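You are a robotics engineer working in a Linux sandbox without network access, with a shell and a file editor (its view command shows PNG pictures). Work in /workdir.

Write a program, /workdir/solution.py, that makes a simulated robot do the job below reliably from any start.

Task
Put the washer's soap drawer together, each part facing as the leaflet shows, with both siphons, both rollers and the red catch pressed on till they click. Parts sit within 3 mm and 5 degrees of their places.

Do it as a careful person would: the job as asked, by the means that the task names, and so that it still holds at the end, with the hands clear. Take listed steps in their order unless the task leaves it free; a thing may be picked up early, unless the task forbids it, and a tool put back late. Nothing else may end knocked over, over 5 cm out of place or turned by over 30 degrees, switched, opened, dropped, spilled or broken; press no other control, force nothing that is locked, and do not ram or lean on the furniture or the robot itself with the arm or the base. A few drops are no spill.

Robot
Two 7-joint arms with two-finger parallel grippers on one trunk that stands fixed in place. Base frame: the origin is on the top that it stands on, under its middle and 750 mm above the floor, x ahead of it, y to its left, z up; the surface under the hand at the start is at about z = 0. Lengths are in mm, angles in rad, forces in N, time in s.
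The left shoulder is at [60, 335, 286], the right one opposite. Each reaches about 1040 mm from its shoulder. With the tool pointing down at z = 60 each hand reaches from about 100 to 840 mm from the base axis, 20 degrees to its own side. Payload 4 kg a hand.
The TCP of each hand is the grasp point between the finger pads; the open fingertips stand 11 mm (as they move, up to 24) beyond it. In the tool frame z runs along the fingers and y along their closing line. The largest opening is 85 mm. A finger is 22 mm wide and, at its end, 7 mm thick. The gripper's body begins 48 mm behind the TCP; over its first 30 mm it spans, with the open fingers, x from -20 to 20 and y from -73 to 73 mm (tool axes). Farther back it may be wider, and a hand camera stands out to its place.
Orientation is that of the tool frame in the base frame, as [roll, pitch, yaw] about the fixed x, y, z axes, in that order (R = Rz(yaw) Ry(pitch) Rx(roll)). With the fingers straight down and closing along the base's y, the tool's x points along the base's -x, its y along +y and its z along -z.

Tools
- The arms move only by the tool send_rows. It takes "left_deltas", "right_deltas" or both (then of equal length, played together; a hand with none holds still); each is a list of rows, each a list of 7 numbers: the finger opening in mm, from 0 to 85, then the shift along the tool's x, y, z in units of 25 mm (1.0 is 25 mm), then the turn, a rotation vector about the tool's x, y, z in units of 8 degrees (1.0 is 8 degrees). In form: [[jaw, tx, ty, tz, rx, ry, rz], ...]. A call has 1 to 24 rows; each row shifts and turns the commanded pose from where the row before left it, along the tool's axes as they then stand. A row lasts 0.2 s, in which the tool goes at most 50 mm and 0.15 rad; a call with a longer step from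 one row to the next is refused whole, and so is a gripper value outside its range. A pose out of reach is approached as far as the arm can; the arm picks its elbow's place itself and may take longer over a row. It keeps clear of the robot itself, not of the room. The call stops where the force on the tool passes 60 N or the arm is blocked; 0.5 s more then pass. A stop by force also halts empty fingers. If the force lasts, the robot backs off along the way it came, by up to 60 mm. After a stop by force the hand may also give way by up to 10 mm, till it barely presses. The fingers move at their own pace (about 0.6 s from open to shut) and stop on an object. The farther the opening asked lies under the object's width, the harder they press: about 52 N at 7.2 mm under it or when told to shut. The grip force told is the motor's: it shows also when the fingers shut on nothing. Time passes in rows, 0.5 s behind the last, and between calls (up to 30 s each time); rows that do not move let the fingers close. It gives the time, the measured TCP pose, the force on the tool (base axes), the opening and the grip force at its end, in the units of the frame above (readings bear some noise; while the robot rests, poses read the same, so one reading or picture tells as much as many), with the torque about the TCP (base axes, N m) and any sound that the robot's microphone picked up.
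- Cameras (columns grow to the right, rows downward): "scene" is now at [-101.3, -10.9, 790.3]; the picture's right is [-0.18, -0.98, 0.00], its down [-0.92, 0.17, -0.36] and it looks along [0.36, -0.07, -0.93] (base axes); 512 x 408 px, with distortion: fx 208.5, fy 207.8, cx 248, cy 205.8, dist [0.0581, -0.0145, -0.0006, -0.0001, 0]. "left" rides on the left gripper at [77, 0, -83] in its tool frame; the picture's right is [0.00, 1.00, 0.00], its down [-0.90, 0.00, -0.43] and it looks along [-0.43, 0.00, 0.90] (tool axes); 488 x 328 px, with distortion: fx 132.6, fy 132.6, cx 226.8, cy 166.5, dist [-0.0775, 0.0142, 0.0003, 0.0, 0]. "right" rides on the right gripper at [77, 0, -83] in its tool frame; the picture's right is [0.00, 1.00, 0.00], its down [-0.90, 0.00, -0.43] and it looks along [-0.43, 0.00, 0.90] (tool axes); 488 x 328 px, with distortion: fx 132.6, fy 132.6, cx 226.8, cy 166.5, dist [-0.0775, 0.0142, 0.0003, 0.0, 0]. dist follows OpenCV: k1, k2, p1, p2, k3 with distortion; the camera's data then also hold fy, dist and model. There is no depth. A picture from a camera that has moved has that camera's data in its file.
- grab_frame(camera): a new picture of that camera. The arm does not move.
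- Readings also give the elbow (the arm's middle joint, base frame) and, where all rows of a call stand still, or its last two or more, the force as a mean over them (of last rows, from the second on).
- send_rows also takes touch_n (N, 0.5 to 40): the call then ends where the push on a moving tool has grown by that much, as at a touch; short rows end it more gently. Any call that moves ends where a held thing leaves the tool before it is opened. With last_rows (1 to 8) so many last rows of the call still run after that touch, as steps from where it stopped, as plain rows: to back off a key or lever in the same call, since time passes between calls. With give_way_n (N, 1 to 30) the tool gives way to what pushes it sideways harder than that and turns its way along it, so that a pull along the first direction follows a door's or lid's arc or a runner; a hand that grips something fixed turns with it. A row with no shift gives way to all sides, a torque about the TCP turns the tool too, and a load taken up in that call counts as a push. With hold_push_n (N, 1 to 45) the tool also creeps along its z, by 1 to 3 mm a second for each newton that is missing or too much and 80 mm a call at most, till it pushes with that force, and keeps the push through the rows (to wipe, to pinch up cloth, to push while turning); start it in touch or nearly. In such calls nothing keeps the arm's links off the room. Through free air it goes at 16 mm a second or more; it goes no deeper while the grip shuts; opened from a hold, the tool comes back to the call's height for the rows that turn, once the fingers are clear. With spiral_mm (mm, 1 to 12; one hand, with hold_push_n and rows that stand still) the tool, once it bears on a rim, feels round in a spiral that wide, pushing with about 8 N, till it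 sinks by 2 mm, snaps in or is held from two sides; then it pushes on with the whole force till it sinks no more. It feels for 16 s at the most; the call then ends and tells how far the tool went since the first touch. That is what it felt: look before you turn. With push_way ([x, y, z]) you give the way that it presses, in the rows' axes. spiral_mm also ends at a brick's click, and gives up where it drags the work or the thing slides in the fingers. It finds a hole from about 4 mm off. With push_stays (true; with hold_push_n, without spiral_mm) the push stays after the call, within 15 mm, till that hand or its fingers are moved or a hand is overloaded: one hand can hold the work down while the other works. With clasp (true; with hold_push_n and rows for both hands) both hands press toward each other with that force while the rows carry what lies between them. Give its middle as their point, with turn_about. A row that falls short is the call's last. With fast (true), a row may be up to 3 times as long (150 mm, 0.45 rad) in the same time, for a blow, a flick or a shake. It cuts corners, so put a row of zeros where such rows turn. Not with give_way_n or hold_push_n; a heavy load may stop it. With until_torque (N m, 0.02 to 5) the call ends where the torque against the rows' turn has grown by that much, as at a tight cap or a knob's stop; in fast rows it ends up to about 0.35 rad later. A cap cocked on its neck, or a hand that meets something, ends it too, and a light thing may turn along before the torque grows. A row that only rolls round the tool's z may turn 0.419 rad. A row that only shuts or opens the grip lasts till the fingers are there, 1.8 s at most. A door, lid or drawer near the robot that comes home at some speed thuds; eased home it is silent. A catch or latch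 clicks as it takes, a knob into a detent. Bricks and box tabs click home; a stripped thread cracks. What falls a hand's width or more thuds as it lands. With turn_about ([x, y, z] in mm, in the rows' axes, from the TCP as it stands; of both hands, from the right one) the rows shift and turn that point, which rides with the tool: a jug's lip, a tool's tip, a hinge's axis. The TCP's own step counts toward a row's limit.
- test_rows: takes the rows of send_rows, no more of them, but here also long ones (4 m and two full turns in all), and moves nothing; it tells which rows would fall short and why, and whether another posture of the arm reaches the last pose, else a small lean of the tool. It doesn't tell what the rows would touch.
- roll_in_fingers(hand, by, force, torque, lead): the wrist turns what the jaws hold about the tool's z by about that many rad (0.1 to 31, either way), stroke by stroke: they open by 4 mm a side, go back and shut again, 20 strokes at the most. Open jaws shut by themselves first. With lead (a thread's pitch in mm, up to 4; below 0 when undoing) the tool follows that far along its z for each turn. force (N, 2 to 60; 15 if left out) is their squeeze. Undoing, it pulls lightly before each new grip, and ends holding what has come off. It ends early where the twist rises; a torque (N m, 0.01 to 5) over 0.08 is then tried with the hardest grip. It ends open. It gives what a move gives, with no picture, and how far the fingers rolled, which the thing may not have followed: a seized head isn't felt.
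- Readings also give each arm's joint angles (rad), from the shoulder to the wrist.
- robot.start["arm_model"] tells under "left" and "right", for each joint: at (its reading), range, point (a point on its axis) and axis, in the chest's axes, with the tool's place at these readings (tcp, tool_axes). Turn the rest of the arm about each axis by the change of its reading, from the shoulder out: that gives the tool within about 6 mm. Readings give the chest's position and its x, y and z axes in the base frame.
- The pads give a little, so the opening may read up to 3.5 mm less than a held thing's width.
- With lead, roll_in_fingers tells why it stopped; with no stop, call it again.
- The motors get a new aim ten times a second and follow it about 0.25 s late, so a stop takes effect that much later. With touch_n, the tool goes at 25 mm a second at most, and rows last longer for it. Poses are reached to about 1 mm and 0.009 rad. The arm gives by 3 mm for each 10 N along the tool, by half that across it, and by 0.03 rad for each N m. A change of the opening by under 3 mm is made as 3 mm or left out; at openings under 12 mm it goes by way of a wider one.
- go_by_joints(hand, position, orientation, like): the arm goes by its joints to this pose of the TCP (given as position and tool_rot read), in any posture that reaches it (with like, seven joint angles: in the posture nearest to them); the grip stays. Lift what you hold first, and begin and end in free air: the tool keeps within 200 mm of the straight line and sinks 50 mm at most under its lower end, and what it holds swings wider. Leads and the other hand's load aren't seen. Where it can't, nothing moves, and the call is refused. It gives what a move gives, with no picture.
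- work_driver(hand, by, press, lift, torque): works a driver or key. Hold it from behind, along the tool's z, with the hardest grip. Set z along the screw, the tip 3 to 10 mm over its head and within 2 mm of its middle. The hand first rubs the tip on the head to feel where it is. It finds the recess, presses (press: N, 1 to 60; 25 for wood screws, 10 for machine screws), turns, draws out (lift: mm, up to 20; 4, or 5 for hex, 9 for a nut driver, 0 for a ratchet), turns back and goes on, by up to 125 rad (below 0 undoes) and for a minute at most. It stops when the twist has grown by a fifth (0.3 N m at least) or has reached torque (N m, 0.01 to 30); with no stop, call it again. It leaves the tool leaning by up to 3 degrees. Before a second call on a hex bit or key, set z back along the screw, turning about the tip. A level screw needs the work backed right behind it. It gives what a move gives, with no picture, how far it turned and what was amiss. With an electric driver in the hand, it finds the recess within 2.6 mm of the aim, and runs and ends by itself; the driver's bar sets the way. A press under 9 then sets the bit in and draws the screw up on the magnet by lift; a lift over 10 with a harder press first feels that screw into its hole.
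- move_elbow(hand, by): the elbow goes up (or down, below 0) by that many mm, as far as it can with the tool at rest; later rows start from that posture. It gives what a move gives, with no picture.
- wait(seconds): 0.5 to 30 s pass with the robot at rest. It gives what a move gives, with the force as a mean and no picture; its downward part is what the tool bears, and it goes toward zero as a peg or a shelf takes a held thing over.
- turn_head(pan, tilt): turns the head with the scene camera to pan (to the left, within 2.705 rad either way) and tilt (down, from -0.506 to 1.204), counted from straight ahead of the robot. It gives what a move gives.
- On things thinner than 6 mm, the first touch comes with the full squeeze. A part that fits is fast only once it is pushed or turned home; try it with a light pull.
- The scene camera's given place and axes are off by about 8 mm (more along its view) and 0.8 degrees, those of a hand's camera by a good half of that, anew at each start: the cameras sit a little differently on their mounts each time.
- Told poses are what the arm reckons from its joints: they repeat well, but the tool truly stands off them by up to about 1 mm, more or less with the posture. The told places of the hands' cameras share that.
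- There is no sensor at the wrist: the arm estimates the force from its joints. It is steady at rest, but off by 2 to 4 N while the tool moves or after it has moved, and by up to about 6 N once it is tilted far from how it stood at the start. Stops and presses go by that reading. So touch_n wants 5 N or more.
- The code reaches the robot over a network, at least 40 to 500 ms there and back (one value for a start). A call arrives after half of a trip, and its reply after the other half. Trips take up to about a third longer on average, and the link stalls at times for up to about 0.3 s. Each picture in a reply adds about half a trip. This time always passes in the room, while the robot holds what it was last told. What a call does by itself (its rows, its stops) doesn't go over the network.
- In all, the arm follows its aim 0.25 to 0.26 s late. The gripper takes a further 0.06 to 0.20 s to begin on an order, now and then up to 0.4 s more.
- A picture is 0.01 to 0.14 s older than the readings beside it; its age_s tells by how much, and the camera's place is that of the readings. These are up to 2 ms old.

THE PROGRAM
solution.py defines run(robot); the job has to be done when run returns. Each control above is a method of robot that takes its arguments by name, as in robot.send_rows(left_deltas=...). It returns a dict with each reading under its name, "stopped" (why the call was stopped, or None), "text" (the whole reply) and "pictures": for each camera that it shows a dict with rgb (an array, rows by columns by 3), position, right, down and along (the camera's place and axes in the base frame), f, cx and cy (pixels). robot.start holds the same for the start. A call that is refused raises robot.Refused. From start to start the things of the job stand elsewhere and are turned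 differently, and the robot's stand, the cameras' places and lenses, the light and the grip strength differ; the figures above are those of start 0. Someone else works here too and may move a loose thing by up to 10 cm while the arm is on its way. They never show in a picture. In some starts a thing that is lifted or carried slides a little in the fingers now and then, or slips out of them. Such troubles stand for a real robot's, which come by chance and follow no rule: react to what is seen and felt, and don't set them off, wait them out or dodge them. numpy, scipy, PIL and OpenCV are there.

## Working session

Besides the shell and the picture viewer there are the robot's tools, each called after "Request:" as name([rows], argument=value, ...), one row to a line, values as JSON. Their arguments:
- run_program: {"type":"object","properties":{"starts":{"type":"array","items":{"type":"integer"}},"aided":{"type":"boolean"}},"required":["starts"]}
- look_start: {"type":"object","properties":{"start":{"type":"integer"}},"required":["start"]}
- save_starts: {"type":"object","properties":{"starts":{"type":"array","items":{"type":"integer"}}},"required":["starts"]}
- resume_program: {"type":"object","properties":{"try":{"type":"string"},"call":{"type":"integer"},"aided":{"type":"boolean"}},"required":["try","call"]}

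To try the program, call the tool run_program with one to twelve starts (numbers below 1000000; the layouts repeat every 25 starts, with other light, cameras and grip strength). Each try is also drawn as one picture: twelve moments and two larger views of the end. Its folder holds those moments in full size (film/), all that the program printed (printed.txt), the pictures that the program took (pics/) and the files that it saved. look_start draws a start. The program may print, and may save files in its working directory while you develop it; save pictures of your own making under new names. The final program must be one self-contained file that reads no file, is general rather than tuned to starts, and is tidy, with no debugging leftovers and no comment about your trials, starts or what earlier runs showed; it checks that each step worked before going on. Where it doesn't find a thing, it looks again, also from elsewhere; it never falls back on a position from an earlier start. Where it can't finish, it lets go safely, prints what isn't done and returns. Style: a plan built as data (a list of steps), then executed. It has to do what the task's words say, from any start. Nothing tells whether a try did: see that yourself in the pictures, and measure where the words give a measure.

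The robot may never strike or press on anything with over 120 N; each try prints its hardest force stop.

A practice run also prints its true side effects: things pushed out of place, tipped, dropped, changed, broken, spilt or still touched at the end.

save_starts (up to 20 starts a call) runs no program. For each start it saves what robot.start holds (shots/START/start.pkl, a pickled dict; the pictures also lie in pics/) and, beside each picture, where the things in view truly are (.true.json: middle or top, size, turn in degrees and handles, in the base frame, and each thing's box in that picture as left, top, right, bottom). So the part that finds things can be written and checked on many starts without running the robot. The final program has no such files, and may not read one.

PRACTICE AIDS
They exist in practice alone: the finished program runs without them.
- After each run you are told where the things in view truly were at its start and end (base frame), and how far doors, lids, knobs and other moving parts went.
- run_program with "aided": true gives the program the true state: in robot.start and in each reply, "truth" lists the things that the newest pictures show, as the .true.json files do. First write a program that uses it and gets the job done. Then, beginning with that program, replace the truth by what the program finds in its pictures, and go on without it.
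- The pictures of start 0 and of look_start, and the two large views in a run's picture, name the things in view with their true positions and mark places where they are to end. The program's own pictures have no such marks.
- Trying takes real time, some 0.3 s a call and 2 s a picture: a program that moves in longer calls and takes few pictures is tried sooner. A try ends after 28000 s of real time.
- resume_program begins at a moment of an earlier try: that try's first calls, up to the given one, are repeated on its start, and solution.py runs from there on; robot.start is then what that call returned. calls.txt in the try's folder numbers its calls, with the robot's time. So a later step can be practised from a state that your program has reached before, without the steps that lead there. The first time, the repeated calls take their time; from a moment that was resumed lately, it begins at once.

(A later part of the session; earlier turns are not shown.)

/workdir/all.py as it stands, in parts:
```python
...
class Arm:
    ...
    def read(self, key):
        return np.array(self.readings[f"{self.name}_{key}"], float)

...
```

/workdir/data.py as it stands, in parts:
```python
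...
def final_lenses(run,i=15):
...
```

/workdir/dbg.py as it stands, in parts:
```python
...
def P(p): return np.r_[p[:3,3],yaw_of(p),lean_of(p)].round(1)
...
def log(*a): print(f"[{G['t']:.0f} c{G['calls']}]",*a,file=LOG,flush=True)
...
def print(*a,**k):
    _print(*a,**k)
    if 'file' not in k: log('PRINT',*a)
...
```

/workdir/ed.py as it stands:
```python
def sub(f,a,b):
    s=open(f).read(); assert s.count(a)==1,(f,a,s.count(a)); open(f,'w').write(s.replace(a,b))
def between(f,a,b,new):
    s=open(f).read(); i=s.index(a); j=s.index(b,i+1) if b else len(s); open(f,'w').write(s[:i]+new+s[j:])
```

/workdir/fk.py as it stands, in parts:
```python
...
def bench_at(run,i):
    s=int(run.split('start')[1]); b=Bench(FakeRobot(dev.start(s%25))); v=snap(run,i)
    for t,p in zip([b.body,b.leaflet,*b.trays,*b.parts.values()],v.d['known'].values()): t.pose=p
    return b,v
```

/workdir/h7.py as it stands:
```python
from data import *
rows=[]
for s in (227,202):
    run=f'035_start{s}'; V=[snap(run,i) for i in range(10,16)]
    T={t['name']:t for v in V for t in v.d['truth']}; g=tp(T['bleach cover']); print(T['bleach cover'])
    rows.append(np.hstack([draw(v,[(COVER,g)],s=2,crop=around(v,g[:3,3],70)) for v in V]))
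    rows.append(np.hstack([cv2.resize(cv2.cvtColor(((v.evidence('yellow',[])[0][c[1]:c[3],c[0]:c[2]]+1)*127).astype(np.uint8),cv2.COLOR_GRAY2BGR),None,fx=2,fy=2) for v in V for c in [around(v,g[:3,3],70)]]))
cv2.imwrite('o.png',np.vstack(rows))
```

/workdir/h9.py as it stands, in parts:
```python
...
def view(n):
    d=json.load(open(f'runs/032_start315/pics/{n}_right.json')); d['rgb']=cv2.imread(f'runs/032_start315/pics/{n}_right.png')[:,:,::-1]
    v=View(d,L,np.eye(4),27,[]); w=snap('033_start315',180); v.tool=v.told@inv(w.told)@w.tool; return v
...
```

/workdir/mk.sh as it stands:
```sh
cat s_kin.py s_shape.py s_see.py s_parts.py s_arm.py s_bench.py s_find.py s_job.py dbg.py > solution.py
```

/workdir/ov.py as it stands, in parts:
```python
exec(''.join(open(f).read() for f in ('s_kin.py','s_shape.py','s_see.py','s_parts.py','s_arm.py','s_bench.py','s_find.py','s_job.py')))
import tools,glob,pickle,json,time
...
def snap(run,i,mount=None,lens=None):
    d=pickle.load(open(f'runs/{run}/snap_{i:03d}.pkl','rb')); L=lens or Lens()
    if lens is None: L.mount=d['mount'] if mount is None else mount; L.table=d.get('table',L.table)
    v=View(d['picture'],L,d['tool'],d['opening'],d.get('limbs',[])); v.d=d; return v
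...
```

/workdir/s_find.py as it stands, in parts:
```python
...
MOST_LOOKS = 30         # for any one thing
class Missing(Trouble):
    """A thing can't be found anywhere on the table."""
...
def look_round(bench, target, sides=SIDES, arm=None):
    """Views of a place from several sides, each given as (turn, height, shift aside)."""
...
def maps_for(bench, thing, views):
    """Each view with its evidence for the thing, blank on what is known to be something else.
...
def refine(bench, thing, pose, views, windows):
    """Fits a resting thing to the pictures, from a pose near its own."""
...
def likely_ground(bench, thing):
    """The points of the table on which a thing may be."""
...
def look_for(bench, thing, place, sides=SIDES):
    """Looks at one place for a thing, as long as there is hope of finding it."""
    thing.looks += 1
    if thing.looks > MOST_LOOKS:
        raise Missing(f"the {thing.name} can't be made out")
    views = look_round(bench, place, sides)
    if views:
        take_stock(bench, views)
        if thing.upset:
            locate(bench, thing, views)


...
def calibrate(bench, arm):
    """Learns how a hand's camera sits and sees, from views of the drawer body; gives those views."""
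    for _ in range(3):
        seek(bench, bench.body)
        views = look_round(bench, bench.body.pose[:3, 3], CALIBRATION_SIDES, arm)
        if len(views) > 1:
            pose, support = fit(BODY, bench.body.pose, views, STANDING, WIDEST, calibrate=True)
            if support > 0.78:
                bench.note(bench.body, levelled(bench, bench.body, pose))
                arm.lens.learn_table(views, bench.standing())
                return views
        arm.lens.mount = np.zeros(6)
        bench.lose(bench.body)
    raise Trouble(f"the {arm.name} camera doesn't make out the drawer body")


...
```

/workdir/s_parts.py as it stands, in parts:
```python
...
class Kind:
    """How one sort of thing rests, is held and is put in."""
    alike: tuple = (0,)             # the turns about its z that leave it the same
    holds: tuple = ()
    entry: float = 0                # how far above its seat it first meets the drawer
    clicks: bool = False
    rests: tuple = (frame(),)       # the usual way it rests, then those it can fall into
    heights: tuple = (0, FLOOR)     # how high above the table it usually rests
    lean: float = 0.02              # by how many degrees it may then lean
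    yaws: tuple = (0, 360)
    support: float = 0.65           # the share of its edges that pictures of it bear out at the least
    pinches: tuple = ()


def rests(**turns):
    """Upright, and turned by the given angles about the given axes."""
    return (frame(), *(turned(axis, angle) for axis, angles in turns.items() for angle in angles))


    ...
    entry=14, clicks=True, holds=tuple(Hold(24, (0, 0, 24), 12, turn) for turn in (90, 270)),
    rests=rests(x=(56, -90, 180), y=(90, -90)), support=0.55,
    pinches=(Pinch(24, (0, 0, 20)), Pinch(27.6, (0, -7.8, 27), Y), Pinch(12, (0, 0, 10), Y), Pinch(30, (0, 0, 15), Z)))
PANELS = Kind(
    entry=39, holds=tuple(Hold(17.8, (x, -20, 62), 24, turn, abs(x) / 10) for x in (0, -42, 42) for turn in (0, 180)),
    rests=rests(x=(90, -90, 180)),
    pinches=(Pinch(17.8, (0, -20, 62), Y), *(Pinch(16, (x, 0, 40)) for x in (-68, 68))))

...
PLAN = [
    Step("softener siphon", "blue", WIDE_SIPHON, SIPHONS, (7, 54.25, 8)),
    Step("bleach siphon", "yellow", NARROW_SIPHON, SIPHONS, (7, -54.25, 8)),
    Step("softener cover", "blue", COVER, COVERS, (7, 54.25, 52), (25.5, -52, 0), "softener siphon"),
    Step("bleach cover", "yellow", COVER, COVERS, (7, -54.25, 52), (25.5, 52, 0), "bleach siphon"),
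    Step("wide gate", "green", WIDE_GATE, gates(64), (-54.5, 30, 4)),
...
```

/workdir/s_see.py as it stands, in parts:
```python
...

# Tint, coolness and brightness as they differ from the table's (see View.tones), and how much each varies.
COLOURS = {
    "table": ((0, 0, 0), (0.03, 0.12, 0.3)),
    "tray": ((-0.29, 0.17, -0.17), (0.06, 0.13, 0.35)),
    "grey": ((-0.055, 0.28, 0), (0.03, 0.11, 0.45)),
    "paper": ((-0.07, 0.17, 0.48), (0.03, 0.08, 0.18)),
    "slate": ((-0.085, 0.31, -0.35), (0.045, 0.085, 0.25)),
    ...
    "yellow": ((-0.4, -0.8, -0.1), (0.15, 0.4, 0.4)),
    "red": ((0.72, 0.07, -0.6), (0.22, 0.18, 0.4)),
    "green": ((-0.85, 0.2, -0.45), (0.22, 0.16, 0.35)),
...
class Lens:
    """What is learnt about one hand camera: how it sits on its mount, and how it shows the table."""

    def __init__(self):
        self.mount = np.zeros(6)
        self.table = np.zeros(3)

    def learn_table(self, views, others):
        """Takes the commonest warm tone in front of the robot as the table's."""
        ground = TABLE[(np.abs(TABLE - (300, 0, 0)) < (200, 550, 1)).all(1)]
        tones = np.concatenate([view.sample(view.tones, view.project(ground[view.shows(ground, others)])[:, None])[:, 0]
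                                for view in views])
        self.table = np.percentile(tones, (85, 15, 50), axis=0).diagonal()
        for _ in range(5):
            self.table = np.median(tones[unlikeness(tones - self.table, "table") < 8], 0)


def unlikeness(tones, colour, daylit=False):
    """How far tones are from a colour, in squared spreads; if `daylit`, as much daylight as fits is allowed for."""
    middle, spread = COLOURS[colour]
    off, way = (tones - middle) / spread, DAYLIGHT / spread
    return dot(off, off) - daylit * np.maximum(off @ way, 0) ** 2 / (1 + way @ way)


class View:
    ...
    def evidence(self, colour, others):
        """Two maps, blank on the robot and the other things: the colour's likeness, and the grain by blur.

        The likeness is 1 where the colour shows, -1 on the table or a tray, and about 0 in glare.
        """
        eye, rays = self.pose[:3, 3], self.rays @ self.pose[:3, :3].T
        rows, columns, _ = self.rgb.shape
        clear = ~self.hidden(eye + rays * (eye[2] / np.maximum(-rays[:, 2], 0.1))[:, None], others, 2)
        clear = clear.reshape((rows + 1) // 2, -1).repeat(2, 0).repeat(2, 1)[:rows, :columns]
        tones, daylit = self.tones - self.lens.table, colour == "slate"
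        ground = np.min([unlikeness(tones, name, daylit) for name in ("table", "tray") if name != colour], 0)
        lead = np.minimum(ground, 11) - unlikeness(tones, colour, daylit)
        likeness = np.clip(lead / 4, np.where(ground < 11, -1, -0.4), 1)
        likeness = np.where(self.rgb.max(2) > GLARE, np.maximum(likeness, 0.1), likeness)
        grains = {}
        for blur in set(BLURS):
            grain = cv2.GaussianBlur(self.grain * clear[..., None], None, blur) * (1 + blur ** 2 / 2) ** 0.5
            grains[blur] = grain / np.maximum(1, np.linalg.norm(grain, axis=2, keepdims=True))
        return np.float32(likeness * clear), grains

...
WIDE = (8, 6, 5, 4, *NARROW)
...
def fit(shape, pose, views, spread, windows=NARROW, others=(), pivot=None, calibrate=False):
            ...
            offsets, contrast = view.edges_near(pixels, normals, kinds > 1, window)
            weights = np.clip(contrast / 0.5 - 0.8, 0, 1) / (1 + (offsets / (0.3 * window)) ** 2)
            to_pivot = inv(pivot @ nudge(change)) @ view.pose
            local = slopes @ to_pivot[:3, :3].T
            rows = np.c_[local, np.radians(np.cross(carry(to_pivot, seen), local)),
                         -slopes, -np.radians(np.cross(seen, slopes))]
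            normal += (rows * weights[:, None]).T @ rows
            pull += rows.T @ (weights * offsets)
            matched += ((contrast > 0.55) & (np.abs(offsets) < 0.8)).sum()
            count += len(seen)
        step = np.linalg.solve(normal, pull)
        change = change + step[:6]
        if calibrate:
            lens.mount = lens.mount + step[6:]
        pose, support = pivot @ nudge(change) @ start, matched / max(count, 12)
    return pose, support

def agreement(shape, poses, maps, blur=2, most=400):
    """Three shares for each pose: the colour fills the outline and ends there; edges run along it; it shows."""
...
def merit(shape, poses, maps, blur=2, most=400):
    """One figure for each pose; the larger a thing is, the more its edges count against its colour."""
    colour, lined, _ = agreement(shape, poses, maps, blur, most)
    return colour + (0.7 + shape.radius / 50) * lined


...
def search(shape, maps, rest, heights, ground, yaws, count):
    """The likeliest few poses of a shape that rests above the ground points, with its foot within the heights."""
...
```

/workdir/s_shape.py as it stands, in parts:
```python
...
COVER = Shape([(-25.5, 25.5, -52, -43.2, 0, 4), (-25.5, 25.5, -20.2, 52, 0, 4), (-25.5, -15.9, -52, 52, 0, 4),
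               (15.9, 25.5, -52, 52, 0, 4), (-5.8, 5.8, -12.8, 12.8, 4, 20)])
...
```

```bash
cd /workdir && cat > st2.py <<'E'
import re,glob,numpy as np,collections
np.set_printoptions(suppress=True,precision=2,linewidth=170)
D=collections.defaultdict(list)
for f in sorted(glob.glob('runs/*/log.txt')):
    if f[5:8]<'022' or f[5:8] in('024',): continue
    for m in re.finditer(r'seatcheck (.+?) (ok|NO) v\[([\d, ]+)\] shown (\S+) s0 (\S+) err \[(.*?)\] tilt (\d+)',open(f).read()):
        e=np.array(m[6].split(),float); good=np.linalg.norm(e[:3])<3.2
        if float(m[4])>.25: D[m[1],good].append((float(m[5]),f[14:-8]))
for k in sorted(D): print(k,len(D[k]),sorted(D[k],reverse=not k[1])[:6])
E
python st2.py; grep -a -h 'confirm drawer body' runs/033_start315/log.txt | awk '{for(i=1;i<=NF;i++) if($i=="sup") print $(i+1)}' | sort -n | head -20 | tr '\n' ' '; grep -a -h 'confirm drawer body NO' runs/0[23]*/log.txt | cut -c1-170 | head
```

```text
('bleach cover', np.True_) 53 [(0.67, '52'), (0.7, '306'), (0.72, '57'), (0.73, '54'), (0.75, '319'), (0.77, '0')]
('bleach siphon', np.True_) 30 [(0.86, '30'), (0.87, '63'), (0.88, '315'), (0.93, '46'), (0.93, '54'), (0.94, '48')]
('front panel', np.True_) 64 [(0.57, '63'), (0.59, '57'), (0.61, '38'), (0.62, '27'), (0.63, '59'), (0.65, '70')]
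('left roller', np.True_) 64 [(0.74, '315'), (0.76, '0'), (0.78, '305'), (0.78, '315'), (0.78, '54'), (0.79, '29')]
('narrow gate', np.False_) 1 [(0.74, '51')]
('narrow gate', np.True_) 53 [(0.61, '63'), (0.66, '38'), (0.67, '30'), (0.67, '40'), (0.71, '31'), (0.71, '70')]
('release catch', np.True_) 64 [(0.62, '63'), (0.64, '315'), (0.65, '26'), (0.65, '63'), (0.68, '315'), (0.7, '306')]
('right roller', np.True_) 64 [(0.7, '29'), (0.71, '51'), (0.73, '26'), (0.73, '315'), (0.76, '23'), (0.76, '315')]
('softener cover', np.False_) 2 [(0.7, '51'), (0.63, '51')]
('softener cover', np.True_) 62 [(0.7, '30'), (0.71, '0'), (0.71, '57'), (0.72, '29'), (0.74, '305'), (0.74, '40')]
('softener siphon', np.True_) 28 [(0.84, '315'), (0.84, '319'), (0.88, '306'), (0.89, '51'), (0.9, '27'), (0.9, '30')]
('wide gate', np.True_) 64 [(0.7, '315'), (0.72, '306'), (0.74, '40'), (0.74, '51'), (0.78, '27'), (0.78, '54')]
0.71 0.74 0.76 0.77 0.79 0.79 0.79 0.79 0.80 0.80 0.80 0.80 0.80 0.81 0.81 0.82 0.82 0.83 0.83 0.83 [640 c318] confirm drawer body NO v[80, 81] sup 0.51 col 0.84 lin 0.68 shown 0.47 [ 263.4 -119.2    0.   151.4    0. ] err [ 0.6 -2.2  0.  -0.  -0.  -0.6] tilt 0
```

```bash
cd /workdir && cat > e2.py <<'E'
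from ed import *
sub('s_see.py','''how it sits on its mount, and how it shows the table."""''','''how it sits on its mount, how it shows the table, and how clearly."""''')
sub('s_see.py','''        self.table = np.zeros(3)
''','''        self.table = np.zeros(3)
        self.clarity = 1.0
''')
sub('s_see.py','''(np.abs(offsets) < 0.8)).sum()''','''(np.abs(offsets) < 0.8)).sum() / view.lens.clarity''')
sub('s_find.py','''            if support > 0.78:
''','''            if support > 0.69:
                arm.lens.clarity = min(1, support / 0.9)
''')
E
python e2.py; cat > h10.py <<'E'
from data import *
import sys
for run in ('035_start227','035_start202'):
    b,_=bench_at(run,16); V=[snap(run,i) for i in (10,11,12,13,14,15)]; L=final_lenses(run); V+=[snap(run,i,lens=L[snap(run,i).d['hand']]) for i in (2,4,6,8)]
    th=b.parts[PLAN[3]]; true=th.pose
    for st in PLAN[3:9]: b.parts[st].pose=None
    maps,ground=maps_for(b,th,V),likely_ground(b,th); k=th.kind
    poses=search(COVER,maps,k.rests[0],k.heights,ground,k.yaws,5)
    for p in [true]+poses:
        q,s=refine(b,th,p,V,WIDE[1:]); print(P(p),P(q),round(s,2),np.array([x[0] for x in agreement(COVER,q[None],maps)]),merit(COVER,q[None],maps))
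E
OMP_NUM_THREADS=1 python h10.py
```

```text
[ 431.  165.    8. -171.    0.] [ 427.97  164.59    9.79 -171.04   20.81] 0.69 [-0.01  0.37  0.81] [0.69]
[306.44 137.68   1.04  89.39   0.  ] [306.76 140.9    6.82  88.71   6.96] 0.73 [0.08 0.21 0.05] [0.48]
[305.88 136.33   4.16 -88.9    0.  ] [306.93 140.91   7.13 -92.28   7.2 ] 0.8 [0.13 0.14 0.08] [0.39]
[ 272.28 -133.87   12.   -167.48    0.  ] [ 274.63 -133.83    7.34 -168.38    2.78] 0.65 [-0.15  0.38  0.91] [0.56]
[ 278.47 -140.02    9.51    9.97    0.  ] [ 277.9  -143.32    3.46   10.18    1.44] 0.69 [-0.21  0.36  0.91] [0.46]
[ 424.8   161.25   11.93 -176.22    0.  ] [ 424.61  164.01    9.45 -175.98   11.92] 0.61 [-0.    0.33  0.82] [0.62]
[ 431.  165.    8. -171.    0.] [ 429.2   165.49   10.35 -171.17   21.74] 0.7 [-0.03  0.34  0.8 ] [0.61]
[305.69 134.03  11.71 -93.41   0.  ] [305.21 140.28  10.34 -89.85   3.18] 0.49 [0.11 0.15 0.08] [0.4]
[304.65 133.41  11.95  93.42   0.  ] [306.78 140.44   7.45  88.34   6.26] 0.79 [0.05 0.16 0.03] [0.36]
[ 296.53 -246.26   11.54 -172.3     0.  ] [ 297.64 -249.11    5.21 -168.57    5.56] 0.69 [-0.16  0.32  0.79] [0.44]
[ 342.55 -135.91    5.75 -171.68    0.  ] [ 342.05 -135.84    8.56 -171.61    3.68] 0.46 [-0.13  0.33  0.91] [0.48]
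[ 295.84 -244.64    8.46    8.85    0.  ] [ 297.84 -248.98    1.94   11.01    0.39] 0.81 [-0.17  0.32  0.81] [0.43]
```

```bash
cd /workdir && cat > e2.py <<'E'
from ed import *
sub('s_see.py','''    "red": (''','''    "shining yellow": ((-0.21, 0.18, 0.58), (0.035, 0.13, 0.25)),
    "red": (''')
sub('s_see.py','''        lead = np.minimum(ground, 11) - unlikeness(tones, colour, daylit)
        likeness = np.clip(lead / 4, np.where(ground < 11, -1, -0.4), 1)
''','''        own = np.min([unlikeness(tones, name, daylit) for name in COLOURS if name.endswith(colour)], 0)
        likeness = np.clip((np.minimum(ground, 11) - own) / 4, np.where(ground < 11, -1, -0.4), 1)
''')
sub('s_find.py','''    """Looks at one place for a thing, as long as there is hope of finding it."""
    thing.looks += 1
    if thing.looks > MOST_LOOKS:
        raise Missing(f"the {thing.name} can't be made out")
    views = look_round(bench, place, sides)
''','''    """Looks at one place for a thing, from other sides than last time, as long as there is hope of finding it."""
    thing.looks += 1
    if thing.looks > MOST_LOOKS:
        raise Missing(f"the {thing.name} can't be made out")
    views = look_round(bench, place, np.add(sides, (30 * (thing.looks % 3 - 1), 0, 0)))
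''')
E
python e2.py; OMP_NUM_THREADS=1 python h10.py; OMP_NUM_THREADS=1 python h7.py
```

```text
[ 431.  165.    8. -171.    0.] [ 427.97  164.59    9.79 -171.04   20.81] 0.69 [0.67 0.37 0.81] [1.36]
[ 431.09  166.26    3.13 -173.75    0.  ] [ 427.66  164.92    7.35 -171.37   15.85] 0.66 [0.62 0.37 0.81] [1.31]
[429.66 165.28   3.23   6.66   0.  ] [427.89 165.28   7.35   7.97  13.86] 0.64 [0.6  0.32 0.82] [1.2]
[ 432.32  156.81    5.15 -177.79    0.  ] [ 430.82  164.66    8.3  -175.56   15.51] 0.61 [0.65 0.34 0.81] [1.28]
[165.91 293.77   1.34 177.35   0.  ] [163.58 294.64   4.7  179.03   8.9 ] 0.34 [0.44 0.1  0.7 ] [0.63]
[426.9  192.3    1.87   6.02   0.  ] [428.   192.74   9.24   3.71  13.47] 0.54 [0.28 0.15 0.83] [0.56]
[ 431.  165.    8. -171.    0.] [ 429.2   165.49   10.35 -171.17   21.74] 0.7 [0.63 0.34 0.8 ] [1.27]
[ 432.82  169.1     0.84 -171.22    0.  ] [ 429.31  165.57   10.91 -171.44   21.18] 0.67 [0.64 0.33 0.8 ] [1.26]
[428.77 165.43   7.28   8.08   0.  ] [429.12 165.47  10.81   7.64  20.44] 0.65 [0.57 0.3  0.81] [1.13]
[ 164.4   298.17    1.05 -179.03    0.  ] [163.03 300.42   8.64 179.27   8.94] 0.27 [0.33 0.1  0.73] [0.52]
[301.78 135.36   8.78  90.51   0.  ] [307.26 140.56   7.54  88.08   6.81] 0.79 [0.05 0.16 0.03] [0.35]
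[ 168.26  286.58   11.25 -179.15    0.  ] [164.01 301.41   9.15 177.53  10.75] 0.33 [0.31 0.11 0.68] [0.52]
{'name': 'bleach cover', 'centre': [431.0, 165.0, 18.0], 'size': [51.0, 104.0, 20.0], 'yaw': -171.0, 'tilt': 19, 'foot_top_z': [0.0, 36.0]}
{'name': 'bleach cover', 'centre': [431.0, 165.0, 18.0], 'size': [51.0, 104.0, 20.0], 'yaw': -171.0, 'tilt': 19, 'foot_top_z': [0.0, 36.0]}
```

View /workdir/o.png

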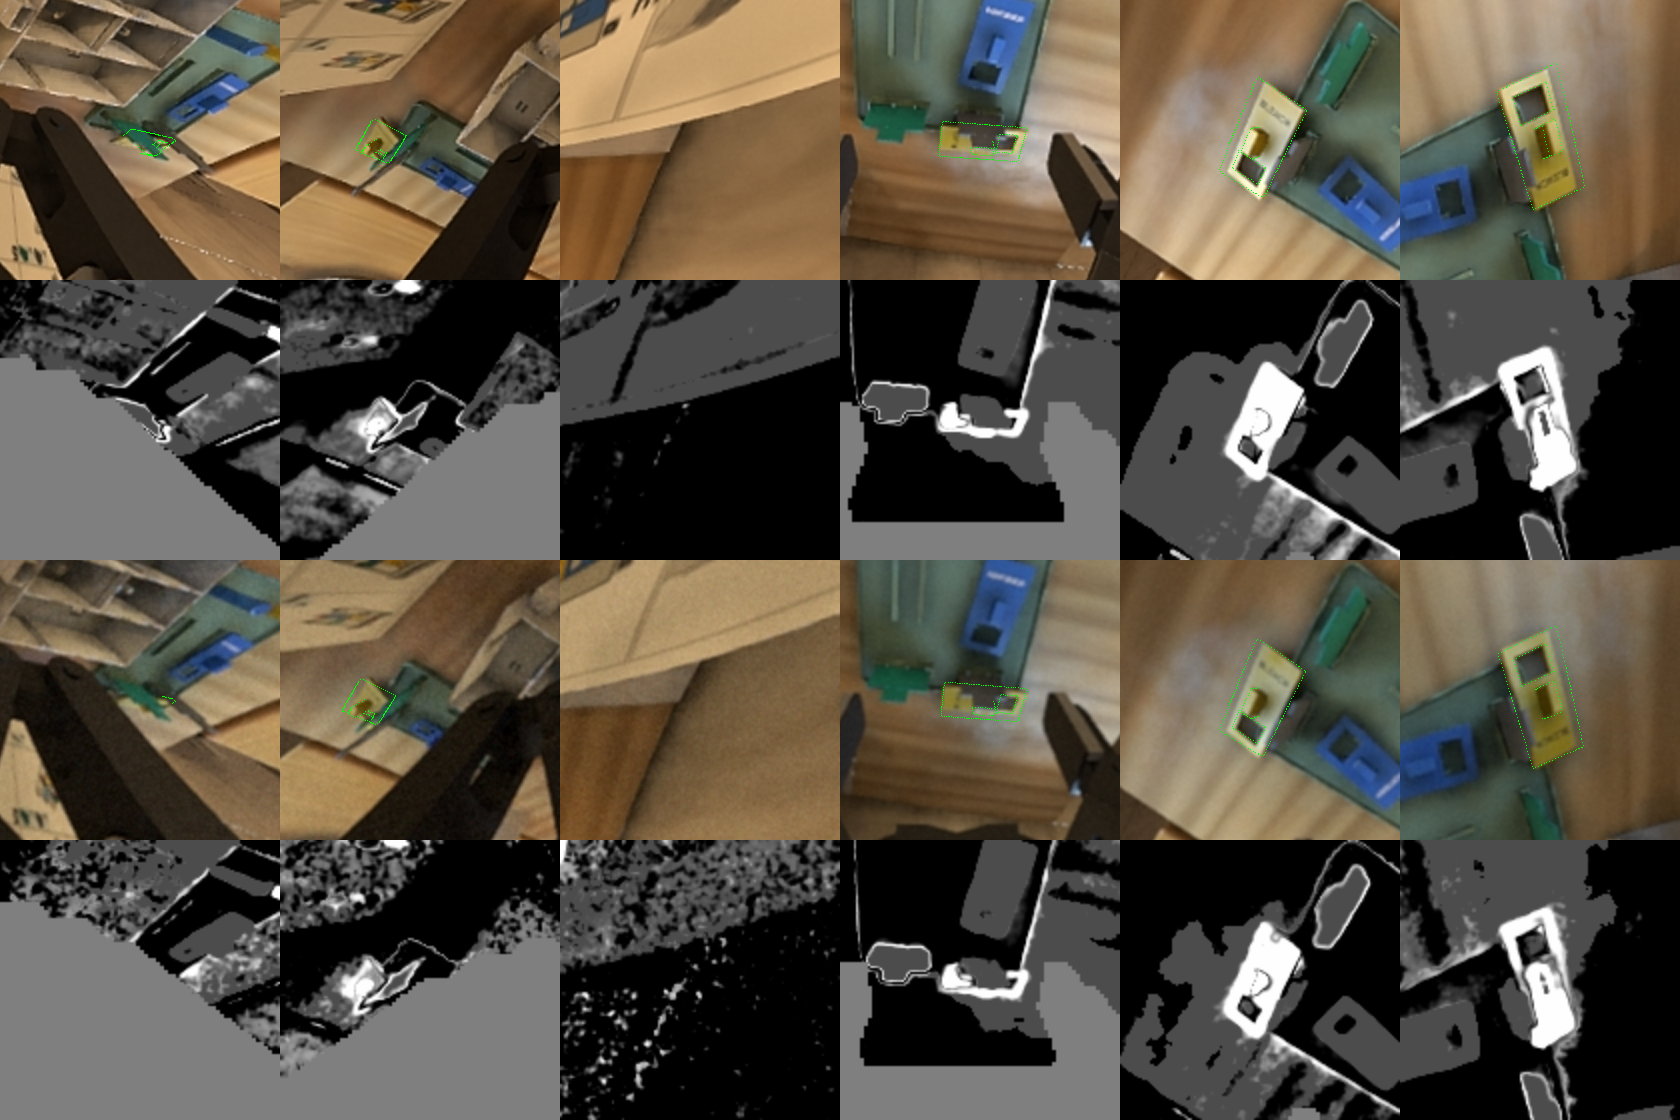

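```bash
cd /workdir && cat > e2.py <<'E'
from ed import *
sub('s_parts.py','support: float = 0.65 ','support: float = 0.55 ')
sub('s_parts.py',' y=(90, -90)), support=0.55,\n',' y=(90, -90)),\n')
sub('s_parts.py','rests=rests(x=(90, -90, 180)),\n','rests=rests(x=(90, -90, 180)), support=0.65,\n')
sub('s_see.py','''and how much each varies.
''','''and how much each varies.
# A colour's other looks have names that end in its own.
''')
E
python e2.py; cat f4.py; (OMP_NUM_THREADS=1 timeout 570 python sv.py v1h hard)
```

```text
from fell import *
import sys,ov
part=int(sys.argv[1]); pat=sys.argv[2] if len(sys.argv)>2 else ''
last={}
_c=ov.convincing
def conv(thing,pose,support,maps,**k):
    ok=_c(thing,pose,support,maps,**k); c,l,s=(x[0] for x in agreement(thing.shape,pose[None],maps)); last.update(pose=pose,s=support,c=c/max(s,.01),l=l/max(s,.01),ok=ok); return ok
ov.convincing=conv
SKIP=[('5',n) for n in('wide gate','right roller','release catch','front panel')]
for k,c in enumerate([c for c in cases() if re.search(pat,c[0][9:]+' '+c[1]) and (c[0][9:],c[1]) not in SKIP]):
    if k%2!=part: continue
    line=f"{c[0][9:]:>2} {c[1][:14]:14} t{c[6]:3d} z{c[5][2]:3.0f}"; pose=None; bad=False; t0=time.time()
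    for which in('far','near'):
        r=setup(c,which)
        if r is None: continue
        bench,step,thing,views,t=r; thing.pose=pose; thing.upset=True
        if 'roller' in c[1]:
            o=[u for u in views[0].d['truth'] if 'roller' in u['name'] and np.linalg.norm(u['centre']-c[5])>9]
            for p in bench.parts.values():
                if p is not thing and 'roller' in p.name and p.pose is None and o: p.pose=tp(o[0])
        re_=True; locate(bench,thing,views)
        pose=thing.pose; q=last['pose']; d=np.linalg.norm(carry(q,thing.shape.middle)-t['centre']); dt=abs(lean_of(q)-t['tilt'])
        if 'roller' in c[1]: dt=min(dt,abs(lean_of(q)-180+t['tilt']))
        line+=f" | {'L' if re_ else 'c'} {'ok' if last['ok'] else 'NO'} d{d:5.1f} dt{dt:4.0f} s{last['s']:.2f} c{last['c']:5.2f} l{last['l']:.2f}"
        bad=d>3 or dt>4 or not last['ok']
    print(line,f"{time.time()-t0:.0f}s",'<<<' if bad else '',flush=True)
035_start315 ValueError('need at least one array to concatenate')
12 runs
far leaflet          11/11 sup 0.68 0.76 col 0.68 1.02 refused [] wrong []
far tray             22/22 sup 0.50 0.57 col 0.98 1.21 refused [] wrong []
close drawer body      11/11 sup 0.75 0.89 col 1.05 1.23 refused [] wrong []
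close tray             22/22 sup 0.48 0.58 col 0.81 1.18 refused [] wrong []
close front panel      11/11 sup 0.84 0.90 col 1.06 1.25 refused [] wrong []
close softener cover   11/11 sup 0.79 0.86 col 0.92 1.14 refused [] wrong []
close bleach cover     11/11 sup 0.65 0.91 col 0.79 1.20 refused [] wrong []
close wide gate        11/11 sup 0.62 0.70 col 0.94 0.99 refused [] wrong []
close narrow gate      11/11 sup 0.64 0.72 col 0.71 0.83 refused [] wrong []
close release catch    11/11 sup 0.76 0.84 col 0.87 0.97 refused [] wrong []
close softener siphon  11/11 sup 0.83 0.94 col 0.68 0.83 refused [] wrong []
close bleach siphon    11/11 sup 0.83 0.89 col 1.00 1.11 refused [] wrong []
close left roller      11/11 sup 0.89 0.97 col 1.15 1.23 refused [] wrong []
close right roller     11/11 sup 0.92 0.97 col 0.83 1.16 refused [] wrong []
ghost narrow gate 2 / 21 ['227:0.49,0.59,0.39', '228:0.58,0.69,0.35']
ghost left roller 3 / 20 ['227:0.80,0.54,0.47', '237:0.79,0.72,0.56', '514:0.92,0.11,0.58']
ghost front panel 0 / 20 []
```

```bash
cd /workdir && export OMP_NUM_THREADS=1; (timeout 560 python f4.py 0 'narrow|bleach' > a.txt &  timeout 560 python f4.py 1 'narrow|bleach' > b.txt; wait); cat a.txt b.txt; sh mk.sh
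```

```text
 0 narrow gate    t 90 z  2 | L ok d  2.0 dt   0 s0.93 c 1.28 l0.49 | L ok d  1.6 dt   0 s0.97 c 1.44 l0.60 9s 
 1 bleach cover   t  0 z 10 | L ok d  1.0 dt   0 s0.98 c 1.09 l0.76 | L ok d  1.0 dt   0 s0.97 c 1.16 l0.80 14s 
11 bleach siphon  t  0 z 24 | L ok d  0.7 dt   0 s0.95 c 1.08 l0.56 | L ok d  0.8 dt   0 s1.00 c 1.08 l0.58 11s 
11 narrow gate    t 90 z  2 | L ok d  0.5 dt   0 s0.84 c 1.32 l0.50 | L ok d  0.4 dt   0 s0.92 c 1.37 l0.61 8s 
12 bleach cover   t  0 z 10 | L ok d  0.5 dt   0 s0.97 c 1.14 l0.76 | L ok d  0.7 dt   0 s0.96 c 1.13 l0.81 14s 
 3 narrow gate    t 84 z 18 | L ok d  1.7 dt   1 s0.93 c 1.08 l0.50 | L ok d  1.2 dt   1 s0.97 c 1.18 l0.53 8s 
 5 bleach cover   t  5 z 21 | L ok d  1.7 dt   1 s0.98 c 1.19 l0.75 | L ok d  1.4 dt   0 s0.98 c 1.27 l0.81 15s 
 6 bleach siphon  t 90 z 10 | L ok d  0.6 dt   0 s0.95 c 0.88 l0.48 | L ok d  0.7 dt   0 s0.87 c 0.89 l0.57 13s 
 1 bleach siphon  t 90 z 10 | L ok d  1.4 dt   0 s0.97 c 0.85 l0.53 | L ok d  0.9 dt   0 s0.92 c 0.85 l0.64 13s 
 1 narrow gate    t 90 z  2 | L ok d  1.7 dt   0 s0.96 c 1.35 l0.56 | L ok d  1.5 dt   0 s0.95 c 1.39 l0.60 8s 
11 bleach cover   t  0 z 10 | L ok d  0.5 dt   0 s0.96 c 1.07 l0.73 | L ok d  0.5 dt   0 s0.94 c 1.09 l0.79 14s 
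12 bleach siphon  t 90 z 10 | L ok d  1.2 dt   0 s0.94 c 0.78 l0.63 | L ok d  1.2 dt   0 s0.88 c 0.77 l0.68 13s 
12 narrow gate    t 94 z  5 | L ok d  3.1 dt   4 s0.90 c 1.20 l0.52 | L ok d  3.1 dt   4 s0.96 c 1.24 l0.60 9s <<<
 5 bleach siphon  t  0 z 24 | L ok d  0.8 dt   0 s0.96 c 1.00 l0.52 | L ok d  0.7 dt   0 s0.97 c 1.00 l0.56 12s 
 5 narrow gate    t 90 z  4 | L ok d  2.4 dt   0 s0.87 c 1.25 l0.55 | L ok d  2.8 dt   0 s0.91 c 1.32 l0.60 9s 
 8 narrow gate    t 98 z  8 | L ok d  1.7 dt   2 s0.97 c 1.27 l0.53 | L ok d  1.6 dt   1 s0.98 c 1.37 l0.59 8s 
```

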